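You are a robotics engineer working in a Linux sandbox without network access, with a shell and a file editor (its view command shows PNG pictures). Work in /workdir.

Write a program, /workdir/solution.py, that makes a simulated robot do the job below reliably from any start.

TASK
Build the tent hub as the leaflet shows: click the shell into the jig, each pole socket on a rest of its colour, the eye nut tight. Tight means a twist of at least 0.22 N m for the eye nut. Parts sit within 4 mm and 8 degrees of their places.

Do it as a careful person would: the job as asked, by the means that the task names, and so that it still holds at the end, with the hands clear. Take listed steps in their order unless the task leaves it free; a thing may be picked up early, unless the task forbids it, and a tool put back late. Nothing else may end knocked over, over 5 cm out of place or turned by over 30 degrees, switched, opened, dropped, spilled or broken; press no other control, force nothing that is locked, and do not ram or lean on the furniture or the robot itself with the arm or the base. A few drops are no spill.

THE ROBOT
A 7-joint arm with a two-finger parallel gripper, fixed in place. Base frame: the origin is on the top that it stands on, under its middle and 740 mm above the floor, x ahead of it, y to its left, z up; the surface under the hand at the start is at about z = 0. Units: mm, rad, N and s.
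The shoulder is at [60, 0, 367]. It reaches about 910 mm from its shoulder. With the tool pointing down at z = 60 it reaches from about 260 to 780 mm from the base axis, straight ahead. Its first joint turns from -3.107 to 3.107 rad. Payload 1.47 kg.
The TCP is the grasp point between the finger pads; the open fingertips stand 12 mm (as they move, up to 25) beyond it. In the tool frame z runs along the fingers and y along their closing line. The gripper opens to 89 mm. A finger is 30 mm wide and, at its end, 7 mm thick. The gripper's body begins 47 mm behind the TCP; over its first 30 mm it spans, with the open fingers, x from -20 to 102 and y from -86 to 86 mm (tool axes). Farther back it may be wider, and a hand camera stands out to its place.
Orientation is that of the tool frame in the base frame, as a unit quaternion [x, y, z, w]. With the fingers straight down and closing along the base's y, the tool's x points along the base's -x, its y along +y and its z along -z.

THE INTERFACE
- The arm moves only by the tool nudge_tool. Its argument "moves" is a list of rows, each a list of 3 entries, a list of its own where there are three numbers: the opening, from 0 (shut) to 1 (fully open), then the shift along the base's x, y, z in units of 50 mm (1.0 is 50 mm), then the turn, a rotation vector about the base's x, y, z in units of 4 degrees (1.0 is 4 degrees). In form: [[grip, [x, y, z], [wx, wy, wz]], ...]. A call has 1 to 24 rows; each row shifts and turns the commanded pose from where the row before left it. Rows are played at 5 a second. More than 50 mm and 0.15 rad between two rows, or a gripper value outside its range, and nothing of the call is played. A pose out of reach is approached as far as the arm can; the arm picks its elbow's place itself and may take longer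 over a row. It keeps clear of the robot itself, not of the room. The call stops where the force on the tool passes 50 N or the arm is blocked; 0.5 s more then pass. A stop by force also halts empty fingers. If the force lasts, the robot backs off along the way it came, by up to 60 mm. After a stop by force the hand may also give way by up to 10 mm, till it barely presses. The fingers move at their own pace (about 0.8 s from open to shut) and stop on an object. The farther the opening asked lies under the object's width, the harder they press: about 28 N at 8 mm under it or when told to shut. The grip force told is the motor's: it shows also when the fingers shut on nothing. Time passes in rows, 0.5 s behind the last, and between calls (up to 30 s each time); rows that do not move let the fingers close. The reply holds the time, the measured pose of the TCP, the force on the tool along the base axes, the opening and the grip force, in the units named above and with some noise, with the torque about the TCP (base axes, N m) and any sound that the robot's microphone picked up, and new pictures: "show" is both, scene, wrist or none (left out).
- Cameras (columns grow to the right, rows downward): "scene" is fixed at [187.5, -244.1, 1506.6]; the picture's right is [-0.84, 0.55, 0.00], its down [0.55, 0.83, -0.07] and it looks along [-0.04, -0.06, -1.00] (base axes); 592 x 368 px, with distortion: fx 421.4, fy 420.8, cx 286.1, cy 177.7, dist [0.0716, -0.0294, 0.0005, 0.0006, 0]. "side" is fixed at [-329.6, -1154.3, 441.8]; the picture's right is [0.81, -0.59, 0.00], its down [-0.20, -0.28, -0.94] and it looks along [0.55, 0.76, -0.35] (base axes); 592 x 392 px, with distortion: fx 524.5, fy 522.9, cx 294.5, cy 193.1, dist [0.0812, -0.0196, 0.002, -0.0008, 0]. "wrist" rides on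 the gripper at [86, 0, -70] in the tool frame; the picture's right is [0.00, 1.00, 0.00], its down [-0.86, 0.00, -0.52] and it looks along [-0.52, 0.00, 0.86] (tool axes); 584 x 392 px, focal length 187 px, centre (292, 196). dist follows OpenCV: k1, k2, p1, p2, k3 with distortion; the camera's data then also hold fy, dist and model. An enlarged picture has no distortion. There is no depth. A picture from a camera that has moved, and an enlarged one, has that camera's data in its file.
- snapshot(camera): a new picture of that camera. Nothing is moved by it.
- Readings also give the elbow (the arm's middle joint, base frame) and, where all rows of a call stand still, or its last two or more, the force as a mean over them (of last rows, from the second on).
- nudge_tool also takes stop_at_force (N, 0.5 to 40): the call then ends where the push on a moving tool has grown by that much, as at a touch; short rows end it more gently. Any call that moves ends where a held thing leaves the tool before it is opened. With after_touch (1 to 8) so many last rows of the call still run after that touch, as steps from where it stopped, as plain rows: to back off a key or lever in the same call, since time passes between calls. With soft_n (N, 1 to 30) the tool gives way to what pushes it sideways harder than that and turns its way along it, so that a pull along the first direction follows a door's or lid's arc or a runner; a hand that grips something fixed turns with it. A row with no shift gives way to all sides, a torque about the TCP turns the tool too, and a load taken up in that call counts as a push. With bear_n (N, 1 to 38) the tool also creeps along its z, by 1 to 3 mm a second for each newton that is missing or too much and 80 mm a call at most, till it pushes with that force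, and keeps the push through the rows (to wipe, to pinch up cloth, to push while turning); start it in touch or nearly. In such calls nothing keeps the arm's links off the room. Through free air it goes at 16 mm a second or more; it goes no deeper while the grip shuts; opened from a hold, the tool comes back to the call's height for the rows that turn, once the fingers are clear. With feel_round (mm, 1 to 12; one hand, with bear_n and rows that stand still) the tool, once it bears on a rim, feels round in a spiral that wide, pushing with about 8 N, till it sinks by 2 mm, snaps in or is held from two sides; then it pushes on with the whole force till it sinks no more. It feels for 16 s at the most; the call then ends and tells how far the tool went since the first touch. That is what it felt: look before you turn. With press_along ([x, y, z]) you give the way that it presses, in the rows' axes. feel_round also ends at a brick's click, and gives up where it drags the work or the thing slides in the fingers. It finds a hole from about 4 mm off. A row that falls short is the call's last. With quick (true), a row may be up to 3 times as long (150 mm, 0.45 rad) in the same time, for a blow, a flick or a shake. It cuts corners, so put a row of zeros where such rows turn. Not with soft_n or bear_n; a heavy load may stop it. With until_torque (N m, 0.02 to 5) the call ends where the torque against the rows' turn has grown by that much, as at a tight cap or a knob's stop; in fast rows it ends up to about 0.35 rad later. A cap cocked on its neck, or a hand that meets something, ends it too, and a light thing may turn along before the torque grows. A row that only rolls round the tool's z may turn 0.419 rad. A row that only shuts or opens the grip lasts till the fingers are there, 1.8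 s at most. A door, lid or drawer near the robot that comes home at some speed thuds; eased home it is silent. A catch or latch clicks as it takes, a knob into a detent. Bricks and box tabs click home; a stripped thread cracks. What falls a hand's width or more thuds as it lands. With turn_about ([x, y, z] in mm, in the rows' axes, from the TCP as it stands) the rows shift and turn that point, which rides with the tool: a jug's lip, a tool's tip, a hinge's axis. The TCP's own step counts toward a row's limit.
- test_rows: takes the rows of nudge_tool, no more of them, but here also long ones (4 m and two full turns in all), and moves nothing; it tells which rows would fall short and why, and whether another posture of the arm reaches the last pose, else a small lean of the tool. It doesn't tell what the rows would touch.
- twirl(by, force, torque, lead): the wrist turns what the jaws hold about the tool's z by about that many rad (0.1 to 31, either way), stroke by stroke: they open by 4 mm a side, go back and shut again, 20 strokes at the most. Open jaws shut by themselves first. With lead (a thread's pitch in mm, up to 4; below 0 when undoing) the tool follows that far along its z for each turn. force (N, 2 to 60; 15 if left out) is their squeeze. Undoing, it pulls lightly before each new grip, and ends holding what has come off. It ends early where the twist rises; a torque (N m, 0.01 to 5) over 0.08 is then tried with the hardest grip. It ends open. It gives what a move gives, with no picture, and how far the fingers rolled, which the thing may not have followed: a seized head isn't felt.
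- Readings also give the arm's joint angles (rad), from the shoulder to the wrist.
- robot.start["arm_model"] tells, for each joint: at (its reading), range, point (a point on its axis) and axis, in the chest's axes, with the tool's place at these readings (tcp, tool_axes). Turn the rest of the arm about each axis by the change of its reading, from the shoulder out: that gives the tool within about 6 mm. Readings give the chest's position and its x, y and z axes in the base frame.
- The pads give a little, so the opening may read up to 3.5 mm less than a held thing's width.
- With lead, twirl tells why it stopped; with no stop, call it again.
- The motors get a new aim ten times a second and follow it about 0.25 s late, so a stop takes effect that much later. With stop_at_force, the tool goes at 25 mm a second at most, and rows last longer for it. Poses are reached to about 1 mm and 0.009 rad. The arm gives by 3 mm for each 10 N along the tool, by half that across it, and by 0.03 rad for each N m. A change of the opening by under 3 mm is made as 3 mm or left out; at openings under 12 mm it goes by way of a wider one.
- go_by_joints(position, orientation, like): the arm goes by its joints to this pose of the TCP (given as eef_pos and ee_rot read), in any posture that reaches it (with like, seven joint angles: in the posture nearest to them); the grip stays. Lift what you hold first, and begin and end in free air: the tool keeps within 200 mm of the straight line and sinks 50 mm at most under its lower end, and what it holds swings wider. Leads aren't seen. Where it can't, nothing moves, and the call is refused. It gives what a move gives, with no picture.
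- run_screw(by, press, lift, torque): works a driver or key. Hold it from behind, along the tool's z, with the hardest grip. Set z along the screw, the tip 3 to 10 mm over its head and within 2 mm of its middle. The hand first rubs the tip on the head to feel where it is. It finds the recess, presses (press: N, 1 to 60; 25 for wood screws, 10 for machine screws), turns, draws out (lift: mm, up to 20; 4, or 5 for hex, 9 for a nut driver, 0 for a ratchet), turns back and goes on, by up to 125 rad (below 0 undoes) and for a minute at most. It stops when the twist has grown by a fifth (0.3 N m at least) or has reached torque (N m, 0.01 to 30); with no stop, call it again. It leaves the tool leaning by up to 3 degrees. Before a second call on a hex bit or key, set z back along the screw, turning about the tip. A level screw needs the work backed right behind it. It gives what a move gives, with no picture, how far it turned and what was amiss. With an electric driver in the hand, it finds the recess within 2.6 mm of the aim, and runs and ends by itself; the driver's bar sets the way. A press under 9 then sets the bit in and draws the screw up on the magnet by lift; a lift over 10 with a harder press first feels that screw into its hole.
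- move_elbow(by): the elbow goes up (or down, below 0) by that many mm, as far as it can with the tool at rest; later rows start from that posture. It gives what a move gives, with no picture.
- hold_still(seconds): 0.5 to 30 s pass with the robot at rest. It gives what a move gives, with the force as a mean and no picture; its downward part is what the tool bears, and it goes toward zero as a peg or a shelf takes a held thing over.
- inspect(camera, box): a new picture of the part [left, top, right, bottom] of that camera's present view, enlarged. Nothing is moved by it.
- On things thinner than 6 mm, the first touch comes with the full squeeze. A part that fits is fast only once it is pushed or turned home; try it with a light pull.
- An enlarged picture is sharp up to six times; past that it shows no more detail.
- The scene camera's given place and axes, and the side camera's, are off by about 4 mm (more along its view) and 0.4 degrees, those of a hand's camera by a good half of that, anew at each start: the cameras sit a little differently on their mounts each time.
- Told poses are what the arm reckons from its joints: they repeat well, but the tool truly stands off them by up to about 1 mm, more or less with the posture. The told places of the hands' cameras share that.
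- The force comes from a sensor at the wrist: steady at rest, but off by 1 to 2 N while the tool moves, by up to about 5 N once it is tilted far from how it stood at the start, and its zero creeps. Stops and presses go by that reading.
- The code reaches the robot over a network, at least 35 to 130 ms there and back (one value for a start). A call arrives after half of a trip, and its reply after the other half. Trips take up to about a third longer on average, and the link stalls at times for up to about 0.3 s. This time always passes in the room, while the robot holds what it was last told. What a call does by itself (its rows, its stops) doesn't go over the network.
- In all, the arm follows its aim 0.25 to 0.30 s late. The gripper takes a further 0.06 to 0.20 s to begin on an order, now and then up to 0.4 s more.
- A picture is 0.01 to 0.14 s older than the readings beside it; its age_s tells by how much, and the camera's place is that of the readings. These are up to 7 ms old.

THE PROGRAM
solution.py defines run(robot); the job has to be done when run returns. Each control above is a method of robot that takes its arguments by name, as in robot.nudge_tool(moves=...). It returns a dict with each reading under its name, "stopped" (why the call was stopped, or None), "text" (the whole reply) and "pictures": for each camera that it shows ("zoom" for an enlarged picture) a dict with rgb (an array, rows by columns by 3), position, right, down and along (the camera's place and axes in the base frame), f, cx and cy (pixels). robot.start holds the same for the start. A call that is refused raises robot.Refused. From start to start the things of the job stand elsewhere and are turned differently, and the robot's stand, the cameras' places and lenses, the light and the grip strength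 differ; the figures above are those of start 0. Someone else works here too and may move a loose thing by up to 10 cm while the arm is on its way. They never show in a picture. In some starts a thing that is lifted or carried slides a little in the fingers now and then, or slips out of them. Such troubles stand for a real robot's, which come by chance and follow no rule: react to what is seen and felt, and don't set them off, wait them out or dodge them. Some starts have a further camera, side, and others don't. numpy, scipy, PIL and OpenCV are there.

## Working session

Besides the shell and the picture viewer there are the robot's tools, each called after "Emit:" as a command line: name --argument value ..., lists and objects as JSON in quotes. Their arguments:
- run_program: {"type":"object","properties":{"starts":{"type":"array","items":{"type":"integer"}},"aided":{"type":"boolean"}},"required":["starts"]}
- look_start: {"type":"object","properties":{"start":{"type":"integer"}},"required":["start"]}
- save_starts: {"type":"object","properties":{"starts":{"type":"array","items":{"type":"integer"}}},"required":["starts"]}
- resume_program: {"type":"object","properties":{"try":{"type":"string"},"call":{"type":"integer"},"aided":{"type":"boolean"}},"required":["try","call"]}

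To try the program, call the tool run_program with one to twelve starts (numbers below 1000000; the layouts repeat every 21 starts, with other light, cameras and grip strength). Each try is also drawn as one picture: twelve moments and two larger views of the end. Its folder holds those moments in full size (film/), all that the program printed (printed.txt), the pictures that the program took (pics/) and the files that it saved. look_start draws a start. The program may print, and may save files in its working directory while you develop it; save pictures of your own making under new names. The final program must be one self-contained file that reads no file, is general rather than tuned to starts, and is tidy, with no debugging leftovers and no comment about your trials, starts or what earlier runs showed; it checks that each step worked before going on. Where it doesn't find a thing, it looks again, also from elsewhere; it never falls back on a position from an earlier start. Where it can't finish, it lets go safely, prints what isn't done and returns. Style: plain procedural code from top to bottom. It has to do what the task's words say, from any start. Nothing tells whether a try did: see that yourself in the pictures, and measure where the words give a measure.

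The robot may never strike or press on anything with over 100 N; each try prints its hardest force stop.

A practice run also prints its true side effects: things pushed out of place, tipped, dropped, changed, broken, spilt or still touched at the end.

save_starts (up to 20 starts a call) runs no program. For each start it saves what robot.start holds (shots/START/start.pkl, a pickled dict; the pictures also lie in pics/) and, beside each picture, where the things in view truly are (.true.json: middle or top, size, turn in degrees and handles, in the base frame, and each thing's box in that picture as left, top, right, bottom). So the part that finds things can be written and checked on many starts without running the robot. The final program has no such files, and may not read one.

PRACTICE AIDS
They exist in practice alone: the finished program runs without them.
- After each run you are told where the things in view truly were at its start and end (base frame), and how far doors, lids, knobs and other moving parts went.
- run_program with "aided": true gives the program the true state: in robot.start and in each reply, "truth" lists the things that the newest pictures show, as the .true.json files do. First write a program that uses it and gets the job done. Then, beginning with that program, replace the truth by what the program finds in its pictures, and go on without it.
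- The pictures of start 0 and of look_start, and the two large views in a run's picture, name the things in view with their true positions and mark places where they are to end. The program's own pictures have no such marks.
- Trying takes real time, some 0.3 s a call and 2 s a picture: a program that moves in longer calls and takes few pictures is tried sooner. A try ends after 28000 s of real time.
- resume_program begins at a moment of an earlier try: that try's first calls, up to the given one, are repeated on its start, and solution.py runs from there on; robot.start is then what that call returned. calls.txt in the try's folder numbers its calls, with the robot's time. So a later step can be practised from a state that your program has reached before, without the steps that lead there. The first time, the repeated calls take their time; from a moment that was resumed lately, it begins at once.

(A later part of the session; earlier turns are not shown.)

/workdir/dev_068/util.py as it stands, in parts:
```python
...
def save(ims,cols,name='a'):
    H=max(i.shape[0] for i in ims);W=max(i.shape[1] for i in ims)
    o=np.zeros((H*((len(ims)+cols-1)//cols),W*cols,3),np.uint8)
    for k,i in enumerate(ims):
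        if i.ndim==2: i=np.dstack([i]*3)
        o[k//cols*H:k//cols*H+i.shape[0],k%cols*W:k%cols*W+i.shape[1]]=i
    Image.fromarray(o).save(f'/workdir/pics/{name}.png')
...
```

Emit:
run_program --starts '[213,214,215,216,217,218,219,220,221,222,223,224]'

```text
start 213: the program ran to its end; ended at 927 s after 456 calls; force stops 0; side effects: none; picture: runs/077_start213/film.png
truly, at the start (base frame, mm): buffer ring middle [685.0, -381.0, 9.0], turned -70.0 degrees; blue pole socket middle [74.0, 308.0, 9.0], turned -132.0 degrees; blue pole socket middle [248.0, 159.0, 17.0], turned -35.0 degrees; blue pole socket middle [276.0, 274.0, 9.0], turned 149.0 degrees; blue pole socket middle [412.0, 200.0, 9.0], turned -98.0 degrees; red pole socket middle [385.0, 341.0, 9.0], turned -112.0 degrees; red pole socket middle [242.0, -132.0, 9.0], turned 97.0 degrees; hub cover middle [739.0, -268.0, 9.0], turned 34.0 degrees; thick washer middle [489.0, -279.0, 4.0], turned 26.0 degrees; hub shell middle [558.0, -148.0, 33.0], turned 108.0 degrees; eye nut middle [344.0, -224.0, 9.0], turned 154.0 degrees
truly, at the end (base frame, mm): buffer ring middle [417.0, -7.0, 26.0], turned -29.0 degrees; blue pole socket middle [466.0, -57.0, 26.0], turned -45.0 degrees; blue pole socket middle [484.0, 12.0, 26.0], turned 15.0 degrees; blue pole socket middle [435.0, 60.0, 26.0], turned 75.0 degrees; blue pole socket middle [368.0, 42.0, 26.0], turned 135.0 degrees; red pole socket middle [351.0, -25.0, 26.0], turned -165.0 degrees; red pole socket middle [399.0, -73.0, 26.0], turned -105.0 degrees; hub cover middle [418.0, -7.0, 45.0], turned 50.0 degrees; thick washer middle [417.0, -6.0, 58.0], turned 55.0 degrees; hub shell middle [417.0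, -7.0, 38.0], turned 135.0 degrees; eye nut middle [417.0, -7.0, 88.0], turned -46.0 degrees; leaflet middle [656.0, 199.0, 133.0], turned -49.0 degrees; socket rest middle [212.0, 191.0, 9.0], turned -45.0 degrees
The tent hub is built and the eye nut is tight.

start 214: the program ran to its end; ended at 1251 s after 606 calls; force stops 0; side effects: none; picture: runs/077_start214/film.png
truly, at the start (base frame, mm): buffer ring middle [456.0, 136.0, 9.0], turned 1.0 degrees; blue pole socket middle [572.0, -583.0, 9.0], turned 152.0 degrees; blue pole socket middle [484.0, -422.0, 9.0], turned -111.0 degrees; blue pole socket middle [666.0, -199.0, 9.0], turned 70.0 degrees; blue pole socket middle [733.0, -250.0, 9.0], turned -130.0 degrees; red pole socket middle [580.0, -491.0, 9.0], turned -23.0 degrees; red pole socket middle [571.0, -327.0, 9.0], turned -117.0 degrees; hub cover middle [225.0, -102.0, 9.0], turned 21.0 degrees; thick washer middle [557.0, -59.0, 4.0], turned -97.0 degrees; hub shell middle [397.0, 24.0, 33.0], turned -128.0 degrees; eye nut middle [351.0, -154.0, 9.0], turned 122.0 degrees
truly, at the end (base frame, mm): buffer ring middle [467.0, -240.0, 26.0], turned -51.0 degrees; blue pole socket middle [418.0, -192.0, 26.0], turned 135.0 degrees; blue pole socket middle [450.0, -307.0, 26.0], turned -105.0 degrees; blue pole socket middle [516.0, -290.0, 26.0], turned -45.0 degrees; blue pole socket middle [401.0, -258.0, 26.0], turned -165.0 degrees; red pole socket middle [485.0, -172.0, 26.0], turned 75.0 degrees; red pole socket middle [534.0, -223.0, 26.0], turned 15.0 degrees; hub cover middle [467.0, -241.0, 45.0], turned 19.0 degrees; thick washer middle [467.0, -241.0, 58.0], turned -128.0 degrees; hub shell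 middle [467.0, -241.0, 38.0], turned -165.0 degrees; eye nut middle [467.0, -241.0, 88.0], turned -77.0 degrees; leaflet middle [204.0, -413.0, 133.0], turned 133.0 degrees; socket rest middle [672.0, -439.0, 9.0], turned 135.0 degrees
The tent hub is built and the eye nut is tight.

start 215: the program ran to its end; ended at 1202 s after 600 calls; force stops 0; side effects: none; picture: runs/077_start215/film.png
truly, at the start (base frame, mm): buffer ring middle [11.0, -530.0, 9.0], turned -178.0 degrees; blue pole socket middle [395.0, 121.0, 17.0], turned -128.0 degrees; blue pole socket middle [644.0, 53.0, 9.0], turned -23.0 degrees; blue pole socket middle [417.0, -162.0, 9.0], turned 81.0 degrees; blue pole socket middle [532.0, 73.0, 9.0], turned -126.0 degrees; red pole socket middle [173.0, -4.0, 9.0], turned 21.0 degrees; red pole socket middle [338.0, 71.0, 17.0], turned -34.0 degrees; hub cover middle [-142.0, -423.0, 9.0], turned -13.0 degrees; thick washer middle [290.0, -330.0, 4.0], turned 69.0 degrees; hub shell middle [10.0, -252.0, 33.0], turned -83.0 degrees; eye nut middle [180.0, -438.0, 9.0], turned -74.0 degrees; leaflet middle [490.0, -354.0, 133.0], turned -131.0 degrees
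truly, at the end (base frame, mm): buffer ring middle [241.0, -170.0, 26.0], turned -132.0 degrees; blue pole socket middle [290.0, -119.0, 26.0], turned 45.0 degrees; blue pole socket middle [259.0, -236.0, 26.0], turned -75.0 degrees; blue pole socket middle [308.0, -187.0, 26.0], turned -15.0 degrees; blue pole socket middle [191.0, -218.0, 26.0], turned -135.0 degrees; red pole socket middle [224.0, -106.0, 26.0], turned 105.0 degrees; red pole socket middle [173.0, -152.0, 26.0], turned 165.0 degrees; hub cover middle [241.0, -170.0, 45.0], turned 64.0 degrees; thick washer middle [240.0, -170.0, 58.0], turned 86.0 degrees; hub shell middle [240.0, -170.0, 38.0], turned -15.0 degrees; eye nut middle [240.0, -170.0, 88.0], turned 89.0 degrees; leaflet middle [490.0, -354.0, 133.0], turned -131.0 degrees; socket rest middle [375.0, 118.0, 9.0], turned -124.0 degrees
The tent hub is built and the eye nut is tight.

start 216: the program ran to its end; ended at 867 s after 412 calls; force stops 0; side effects: none; picture: runs/077_start216/film.png
truly, at the start (base frame, mm): buffer ring middle [340.0, -245.0, 9.0], turned 107.0 degrees; blue pole socket middle [167.0, 258.0, 9.0], turned 18.0 degrees; blue pole socket middle [246.0, -198.0, 9.0], turned -160.0 degrees; blue pole socket middle [482.0, 48.0, 9.0], turned -46.0 degrees; blue pole socket middle [359.0, 173.0, 9.0], turned 145.0 degrees; red pole socket middle [238.0, 89.0, 17.0], turned 45.0 degrees; red pole socket middle [322.0, 4.0, 17.0], turned 45.0 degrees; hub cover middle [741.0, -476.0, 9.0], turned -134.0 degrees; thick washer middle [667.0, -414.0, 4.0], turned 58.0 degrees; hub shell middle [683.0, -229.0, 33.0], turned -106.0 degrees; eye nut middle [439.0, -356.0, 9.0], turned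 11.0 degrees; socket rest middle [283.0, 50.0, 9.0], turned -45.0 degrees
truly, at the end (base frame, mm): buffer ring middle [488.0, -149.0, 26.0], turned 136.0 degrees; blue pole socket middle [554.0, -130.0, 26.0], turned 15.0 degrees; blue pole socket middle [505.0, -81.0, 26.0], turned 75.0 degrees; blue pole socket middle [537.0, -197.0, 26.0], turned -45.0 degrees; blue pole socket middle [439.0, -100.0, 26.0], turned 135.0 degrees; red pole socket middle [423.0, -167.0, 26.0], turned -165.0 degrees; red pole socket middle [471.0, -215.0, 26.0], turned -105.0 degrees; hub cover middle [488.0, -149.0, 45.0], turned -120.0 degrees; thick washer middle [487.0, -148.0, 58.0], turned 74.0 degrees; hub shell middle [488.0, -148.0, 38.0], turned -105.0 degrees; eye nut middle [488.0, -148.0, 88.0], turned 104.0 degrees; leaflet middle [780.0, -3.0, 133.0], turned -46.0 degrees; socket rest middle [283.0, 50.0, 9.0], turned -45.0 degrees
The tent hub is built and the eye nut is tight.

start 217: the program ran to its end; ended at 861 s after 436 calls; force stops 0; side effects: none; picture: runs/077_start217/film.png
truly, at the start (base frame, mm): buffer ring middle [231.0, -599.0, 9.0], turned -99.0 degrees; blue pole socket middle [199.0, 229.0, 9.0], turned 37.0 degrees; blue pole socket middle [357.0, 1.0, 9.0], turned -118.0 degrees; blue pole socket middle [373.0, -113.0, 9.0], turned 136.0 degrees; blue pole socket middle [45.0, -228.0, 9.0], turned -68.0 degrees; red pole socket middle [231.0, 95.0, 17.0], turned 0.0 degrees; red pole socket middle [256.0, 17.0, 17.0], turned 86.0 degrees; hub cover middle [168.0, -731.0, 9.0], turned 117.0 degrees; thick washer middle [371.0, -571.0, 4.0], turned -5.0 degrees; hub shell middle [288.0, -439.0, 33.0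], turned -176.0 degrees; eye nut middle [106.0, -577.0, 9.0], turned -72.0 degrees; leaflet middle [538.0, -201.0, 133.0], turned -91.0 degrees
truly, at the end (base frame, mm): buffer ring middle [240.0, -250.0, 26.0], turned -65.0 degrees; blue pole socket middle [301.0, -285.0, 26.0], turned -30.0 degrees; blue pole socket middle [240.0, -320.0, 26.0], turned -90.0 degrees; blue pole socket middle [300.0, -216.0, 26.0], turned 30.0 degrees; blue pole socket middle [241.0, -181.0, 26.0], turned 90.0 degrees; red pole socket middle [180.0, -285.0, 26.0], turned -150.0 degrees; red pole socket middle [180.0, -216.0, 26.0], turned 150.0 degrees; hub cover middle [239.0, -250.0, 45.0], turned 87.0 degrees; thick washer middle [239.0, -250.0, 58.0], turned -6.0 degrees; hub shell middle [240.0, -250.0, 38.0], turned -150.0 degrees; eye nut middle [240.0, -250.0, 88.0], turned 73.0 degrees; leaflet middle [538.0, -201.0, 133.0], turned -91.0 degrees; socket rest middle [235.0, 35.0, 9.0], turned -90.0 degrees
The tent hub is built and the eye nut is tight.

start 218: the program ran to its end; ended at 844 s after 410 calls; force stops 0; side effects: none; picture: runs/077_start218/film.png
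truly, at the start (base frame, mm): buffer ring middle [688.0, -466.0, 9.0], turned -32.0 degrees; blue pole socket middle [418.0, 137.0, 9.0], turned -90.0 degrees; blue pole socket middle [346.0, -169.0, 9.0], turned 160.0 degrees; blue pole socket middle [301.0, 96.0, 17.0], turned 45.0 degrees; blue pole socket middle [525.0, 71.0, 9.0], turned -22.0 degrees; red pole socket middle [273.0, 125.0, 17.0], turned 45.0 degrees; red pole socket middle [360.0, 236.0, 9.0], turned -3.0 degrees; hub cover middle [849.0, -247.0, 9.0], turned -80.0 degrees; thick washer middle [453.0, -424.0, 4.0], turned 56.0 degrees; hub shell middle [691.0, -197.0, 33.0], turned 58.0 degrees; eye nut middle [668.0, -338.0, 9.0], turned -116.0 degrees
truly, at the end (base frame, mm): buffer ring middle [524.0, -113.0, 26.0], turned -1.0 degrees; blue pole socket middle [541.0, -46.0, 26.0], turned 75.0 degrees; blue pole socket middle [474.0, -64.0, 26.0], turned 135.0 degrees; blue pole socket middle [589.0, -95.0, 26.0], turned 15.0 degrees; blue pole socket middle [572.0, -162.0, 26.0], turned -45.0 degrees; red pole socket middle [457.0, -131.0, 26.0], turned -165.0 degrees; red pole socket middle [506.0, -180.0, 26.0], turned -105.0 degrees; hub cover middle [524.0, -113.0, 45.0], turned -84.0 degrees; thick washer middle [524.0, -113.0, 58.0], turned 86.0 degrees; hub shell middle [523.0, -113.0, 38.0], turned 75.0 degrees; eye nut middle [523.0, -113.0, 88.0], turned 118.0 degrees; leaflet middle [706.0, 121.0, 133.0], turned -40.0 degrees; socket rest middle [318.0, 85.0, 9.0], turned -45.0 degrees
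The tent hub is built and the eye nut is tight.

start 219: the program ran to its end; ended at 1013 s after 499 calls; force stops 0; side effects: none; picture: runs/077_start219/film.png
truly, at the start (base frame, mm): buffer ring middle [804.0, -174.0, 9.0], turned 3.0 degrees; blue pole socket middle [314.0, -102.0, 9.0], turned 178.0 degrees; blue pole socket middle [423.0, -23.0, 9.0], turned -123.0 degrees; blue pole socket middle [301.0, 96.0, 17.0], turned 45.0 degrees; blue pole socket middle [502.0, 105.0, 9.0], turned 38.0 degrees; red pole socket middle [403.0, 272.0, 9.0], turned -134.0 degrees; red pole socket middle [402.0, 140.0, 9.0], turned -15.0 degrees; hub cover middle [724.0, -312.0, 9.0], turned 144.0 degrees; thick washer middle [456.0, -280.0, 4.0], turned 48.0 degrees; hub shell middle [559.0, -441.0, 33.0], turned 85.0 degrees; eye nut middle [726.0, -86.0, 9.0], turned 26.0 degrees; socket rest middle [318.0, 85.0, 9.0], turned -45.0 degrees; leaflet middle [762.0, 101.0, 133.0], turned -44.0 degrees
truly, at the end (base frame, mm): buffer ring middle [523.0, -113.0, 26.0], turned 2.0 degrees; blue pole socket middle [474.0, -64.0, 26.0], turned 135.0 degrees; blue pole socket middle [573.0, -162.0, 26.0], turned -45.0 degrees; blue pole socket middle [541.0, -46.0, 26.0], turned 75.0 degrees; blue pole socket middle [590.0, -95.0, 26.0], turned 15.0 degrees; red pole socket middle [457.0, -132.0, 26.0], turned -165.0 degrees; red pole socket middle [506.0, -180.0, 26.0], turned -105.0 degrees; hub cover middle [524.0, -113.0, 45.0], turned 160.0 degrees; thick washer middle [524.0, -113.0, 58.0], turned 78.0 degrees; hub shell middle [523.0, -113.0, 38.0], turned 135.0 degrees; eye nut middle [523.0, -113.0, 88.0], turned 117.0 degrees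; leaflet middle [762.0, 101.0, 133.0], turned -44.0 degrees; socket rest middle [318.0, 85.0, 9.0], turned -45.0 degrees
The tent hub is built and the eye nut is tight.

start 220: the program ran to its end; ended at 921 s after 440 calls; force stops 0; side effects: none; picture: runs/077_start220/film.png
truly, at the start (base frame, mm): buffer ring middle [558.0, -279.0, 9.0], turned -129.0 degrees; blue pole socket middle [166.0, 114.0, 17.0], turned 60.0 degrees; blue pole socket middle [484.0, 82.0, 9.0], turned -102.0 degrees; blue pole socket middle [235.0, 73.0, 17.0], turned 60.0 degrees; blue pole socket middle [395.0, 170.0, 9.0], turned 121.0 degrees; red pole socket middle [200.0, 94.0, 17.0], turned 60.0 degrees; red pole socket middle [348.0, -228.0, 9.0], turned 27.0 degrees; hub cover middle [708.0, -389.0, 9.0], turned 164.0 degrees; thick washer middle [424.0, -291.0, 4.0], turned 148.0 degrees; hub shell middle [730.0, -162.0, 33.0], turned -50.0 degrees; eye nut middle [840.0, -194.0, 9.0], turned -129.0 degrees
truly, at the end (base frame, mm): buffer ring middle [523.0, -113.0, 26.0], turned -96.0 degrees; blue pole socket middle [475.0, -65.0, 26.0], turned 135.0 degrees; blue pole socket middle [573.0, -162.0, 26.0], turned -45.0 degrees; blue pole socket middle [590.0, -96.0, 26.0], turned 15.0 degrees; blue pole socket middle [542.0, -46.0, 26.0], turned 75.0 degrees; red pole socket middle [458.0, -131.0, 26.0], turned -165.0 degrees; red pole socket middle [506.0, -180.0, 26.0], turned -105.0 degrees; hub cover middle [524.0, -113.0, 45.0], turned 180.0 degrees; thick washer middle [523.0, -113.0, 58.0], turned 179.0 degrees; hub shell middle [523.0, -113.0, 38.0], turned 75.0 degrees; eye nut middle [523.0, -113.0, 88.0], turned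 -111.0 degrees; leaflet middle [689.0, 132.0, 133.0], turned -42.0 degrees; socket rest middle [254.0, 67.0, 9.0], turned -30.0 degrees
The tent hub is built and the eye nut is tight.

start 221: the program ran to its end; ended at 843 s after 410 calls; force stops 0; side effects: none; picture: runs/077_start221/film.png
truly, at the start (base frame, mm): buffer ring middle [766.0, -94.0, 9.0], turned -110.0 degrees; blue pole socket middle [314.0, 301.0, 9.0], turned -60.0 degrees; blue pole socket middle [279.0, -161.0, 9.0], turned -127.0 degrees; blue pole socket middle [283.0, -18.0, 9.0], turned -111.0 degrees; blue pole socket middle [259.0, 139.0, 17.0], turned 45.0 degrees; red pole socket middle [108.0, 318.0, 9.0], turned -159.0 degrees; red pole socket middle [524.0, 131.0, 9.0], turned -22.0 degrees; hub cover middle [432.0, -377.0, 9.0], turned 47.0 degrees; thick washer middle [539.0, -280.0, 4.0], turned 170.0 degrees; hub shell middle [661.0, -216.0, 33.0], turned -76.0 degrees; eye nut middle [373.0, -230.0, 9.0], turned 64.0 degrees
truly, at the end (base frame, mm): buffer ring middle [452.0, -42.0, 26.0], turned -142.0 degrees; blue pole socket middle [404.0, 5.0, 26.0], turned 135.0 degrees; blue pole socket middle [502.0, -92.0, 26.0], turned -45.0 degrees; blue pole socket middle [470.0, 24.0, 26.0], turned 75.0 degrees; blue pole socket middle [520.0, -25.0, 26.0], turned 15.0 degrees; red pole socket middle [386.0, -60.0, 26.0], turned -165.0 degrees; red pole socket middle [435.0, -109.0, 26.0], turned -105.0 degrees; hub cover middle [453.0, -43.0, 45.0], turned 92.0 degrees; thick washer middle [453.0, -43.0, 58.0], turned -160.0 degrees; hub shell middle [453.0, -42.0, 38.0], turned -45.0 degrees; eye nut middle [453.0, -42.0, 88.0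], turned -62.0 degrees; leaflet middle [684.0, 185.0, 133.0], turned -46.0 degrees; socket rest middle [248.0, 155.0, 9.0], turned -45.0 degrees
The tent hub is built and the eye nut is tight.

start 222: the program ran to its end; ended at 968 s after 453 calls; force stops 0; side effects: none; picture: runs/077_start222/film.png
truly, at the start (base frame, mm): buffer ring middle [806.0, -368.0, 9.0], turned 27.0 degrees; blue pole socket middle [209.0, 321.0, 9.0], turned -127.0 degrees; blue pole socket middle [289.0, -258.0, 9.0], turned -5.0 degrees; blue pole socket middle [237.0, -15.0, 17.0], turned -81.0 degrees; blue pole socket middle [303.0, -110.0, 9.0], turned 92.0 degrees; red pole socket middle [413.0, 122.0, 9.0], turned 150.0 degrees; red pole socket middle [301.0, 224.0, 9.0], turned 152.0 degrees; hub cover middle [462.0, -339.0, 9.0], turned 98.0 degrees; thick washer middle [724.0, -310.0, 4.0], turned 60.0 degrees; hub shell middle [640.0, -267.0, 33.0], turned 43.0 degrees; eye nut middle [510.0, -449.0, 9.0], turned -143.0 degrees; leaflet middle [702.0, 67.0, 133.0], turned -38.0 degrees; socket rest middle [225.0, 79.0, 9.0], turned -53.0 degrees
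truly, at the end (base frame, mm): buffer ring middle [452.0, -113.0, 26.0], turned 39.0 degrees; blue pole socket middle [405.0, -64.0, 26.0], turned 136.0 degrees; blue pole socket middle [520.0, -96.0, 26.0], turned 16.0 degrees; blue pole socket middle [501.0, -163.0, 26.0], turned -44.0 degrees; blue pole socket middle [472.0, -46.0, 26.0], turned 76.0 degrees; red pole socket middle [434.0, -180.0, 26.0], turned -104.0 degrees; red pole socket middle [385.0, -130.0, 26.0], turned -164.0 degrees; hub cover middle [453.0, -113.0, 45.0], turned 111.0 degrees; thick washer middle [452.0, -112.0, 58.0], turned 72.0 degrees; hub shell middle [453.0, -113.0, 38.0], turned 72.0 degrees; eye nut middle [453.0, -113.0, 88.0], turned -119.0 degrees; leaflet middle [702.0, 67.0, 133.0], turned -38.0 degrees; socket rest middle [225.0, 79.0, 9.0], turned -53.0 degrees
The tent hub is built and the eye nut is tight.

start 223: the program ran to its end; ended at 1273 s after 598 calls; force stops 0; side effects: none; picture: runs/077_start223/film.png
truly, at the start (base frame, mm): buffer ring middle [780.0, 203.0, 9.0], turned 167.0 degrees; blue pole socket middle [-21.0, 344.0, 9.0], turned 34.0 degrees; blue pole socket middle [108.0, 421.0, 9.0], turned -10.0 degrees; blue pole socket middle [403.0, 92.0, 9.0], turned 139.0 degrees; blue pole socket middle [220.0, 250.0, 17.0], turned -174.0 degrees; red pole socket middle [258.0, 306.0, 17.0], turned 7.0 degrees; red pole socket middle [429.0, 127.0, 9.0], turned -3.0 degrees; hub cover middle [740.0, 311.0, 9.0], turned -46.0 degrees; thick washer middle [603.0, 395.0, 4.0], turned 39.0 degrees; hub shell middle [662.0, 148.0, 33.0], turned 60.0 degrees; eye nut middle [578.0, 375.0, 10.0], turned -149.0 degrees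; socket rest middle [172.0, 294.0, 9.0], turned -4.0 degrees
truly, at the end (base frame, mm): buffer ring middle [450.0, 290.0, 26.0], turned 177.0 degrees; blue pole socket middle [519.0, 290.0, 26.0], turned 0.0 degrees; blue pole socket middle [416.0, 351.0, 26.0], turned 120.0 degrees; blue pole socket middle [380.0, 291.0, 26.0], turned 180.0 degrees; blue pole socket middle [485.0, 351.0, 26.0], turned 60.0 degrees; red pole socket middle [416.0, 232.0, 26.0], turned -120.0 degrees; red pole socket middle [484.0, 231.0, 26.0], turned -60.0 degrees; hub cover middle [450.0, 291.0, 45.0], turned -26.0 degrees; thick washer middle [450.0, 290.0, 58.0], turned 40.0 degrees; hub shell middle [450.0, 290.0, 38.0], turned 60.0 degrees; eye nut middle [450.0, 290.0, 88.0], turned -18.0 degrees; leaflet middle [487.0, 567.0, 133.0], turned 10.0 degrees; socket rest middle [172.0, 294.0, 9.0], turned -5.0 degrees
The tent hub is built and the eye nut is tight.

start 224: the program ran to its end; ended at 1088 s after 510 calls; force stops 0; side effects: none; picture: runs/077_start224/film.png
truly, at the start (base frame, mm): buffer ring middle [724.0, -282.0, 9.0], turned -167.0 degrees; blue pole socket middle [103.0, 261.0, 13.0], turned -56.0 degrees; blue pole socket middle [367.0, 130.0, 9.0], turned 60.0 degrees; blue pole socket middle [325.0, 231.0, 9.0], turned 106.0 degrees; blue pole socket middle [289.0, 357.0, 9.0], turned 118.0 degrees; red pole socket middle [246.0, -51.0, 9.0], turned 55.0 degrees; red pole socket middle [213.0, 72.0, 17.0], turned 40.0 degrees; hub cover middle [565.0, -374.0, 9.0], turned -142.0 degrees; thick washer middle [630.0, -234.0, 4.0], turned -97.0 degrees; hub shell middle [366.0, -267.0, 33.0], turned -106.0 degrees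; eye nut middle [853.0, -186.0, 9.0], turned -155.0 degrees; leaflet middle [681.0, 60.0, 133.0], turned -38.0 degrees; socket rest middle [178.0, 121.0, 9.0], turned -50.0 degrees
truly, at the end (base frame, mm): buffer ring middle [453.0, -42.0, 26.0], turned -155.0 degrees; blue pole socket middle [470.0, 26.0, 26.0], turned 75.0 degrees; blue pole socket middle [502.0, -91.0, 26.0], turned -45.0 degrees; blue pole socket middle [519.0, -24.0, 26.0], turned 15.0 degrees; blue pole socket middle [404.0, 6.0, 26.0], turned 135.0 degrees; red pole socket middle [435.0, -109.0, 26.0], turned -105.0 degrees; red pole socket middle [385.0, -61.0, 26.0], turned -165.0 degrees; hub cover middle [453.0, -42.0, 45.0], turned -112.0 degrees; thick washer middle [452.0, -42.0, 58.0], turned -82.0 degrees; hub shell middle [453.0, -42.0, 38.0], turned -45.0 degrees; eye nut middle [453.0, -42.0, 88.0], turned 118.0 degrees; leaflet middle [681.0, 60.0, 133.0], turned -38.0 degrees; socket rest middle [177.0, 121.0, 9.0], turned -50.0 degrees
The tent hub is built and the eye nut is tight.
```

```bash
cd /workdir; cmp solution.py final_077.py && cmp solution.py runs/077_start224/solution.py && echo same; cat runs/077_start2*/printed.txt | sort | uniq -c
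python3 -c "
from PIL import Image
o=Image.new('RGB',(4*320,3*260))
for i,s in enumerate(range(213,225)):
    im=Image.open(f'runs/077_start{s}/film.png').crop((780,620,1140,912)).resize((320,260))
    o.paste(im,(i%4*320,i//4*260))
o.save('/tmp/ends077.png')"
```

```text
same
     12 The tent hub is built and the eye nut is tight.
```

View /tmp/ends077.png

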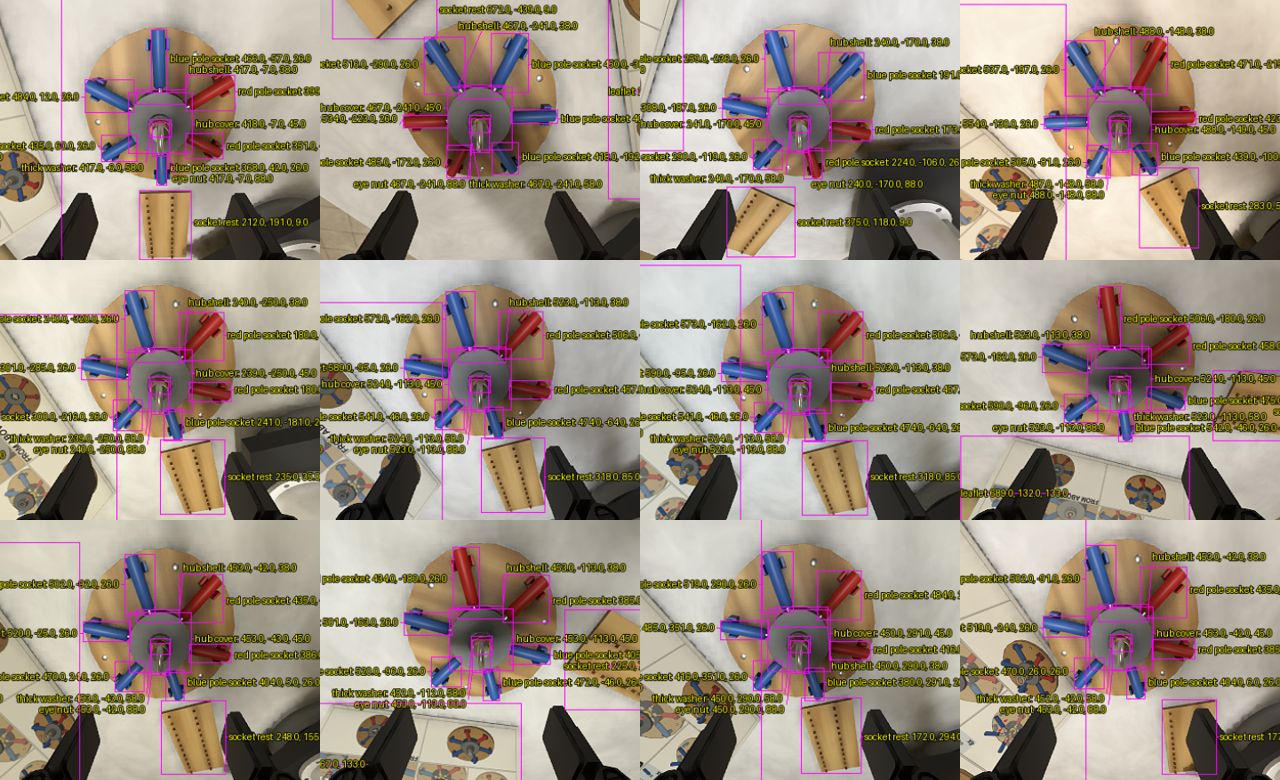

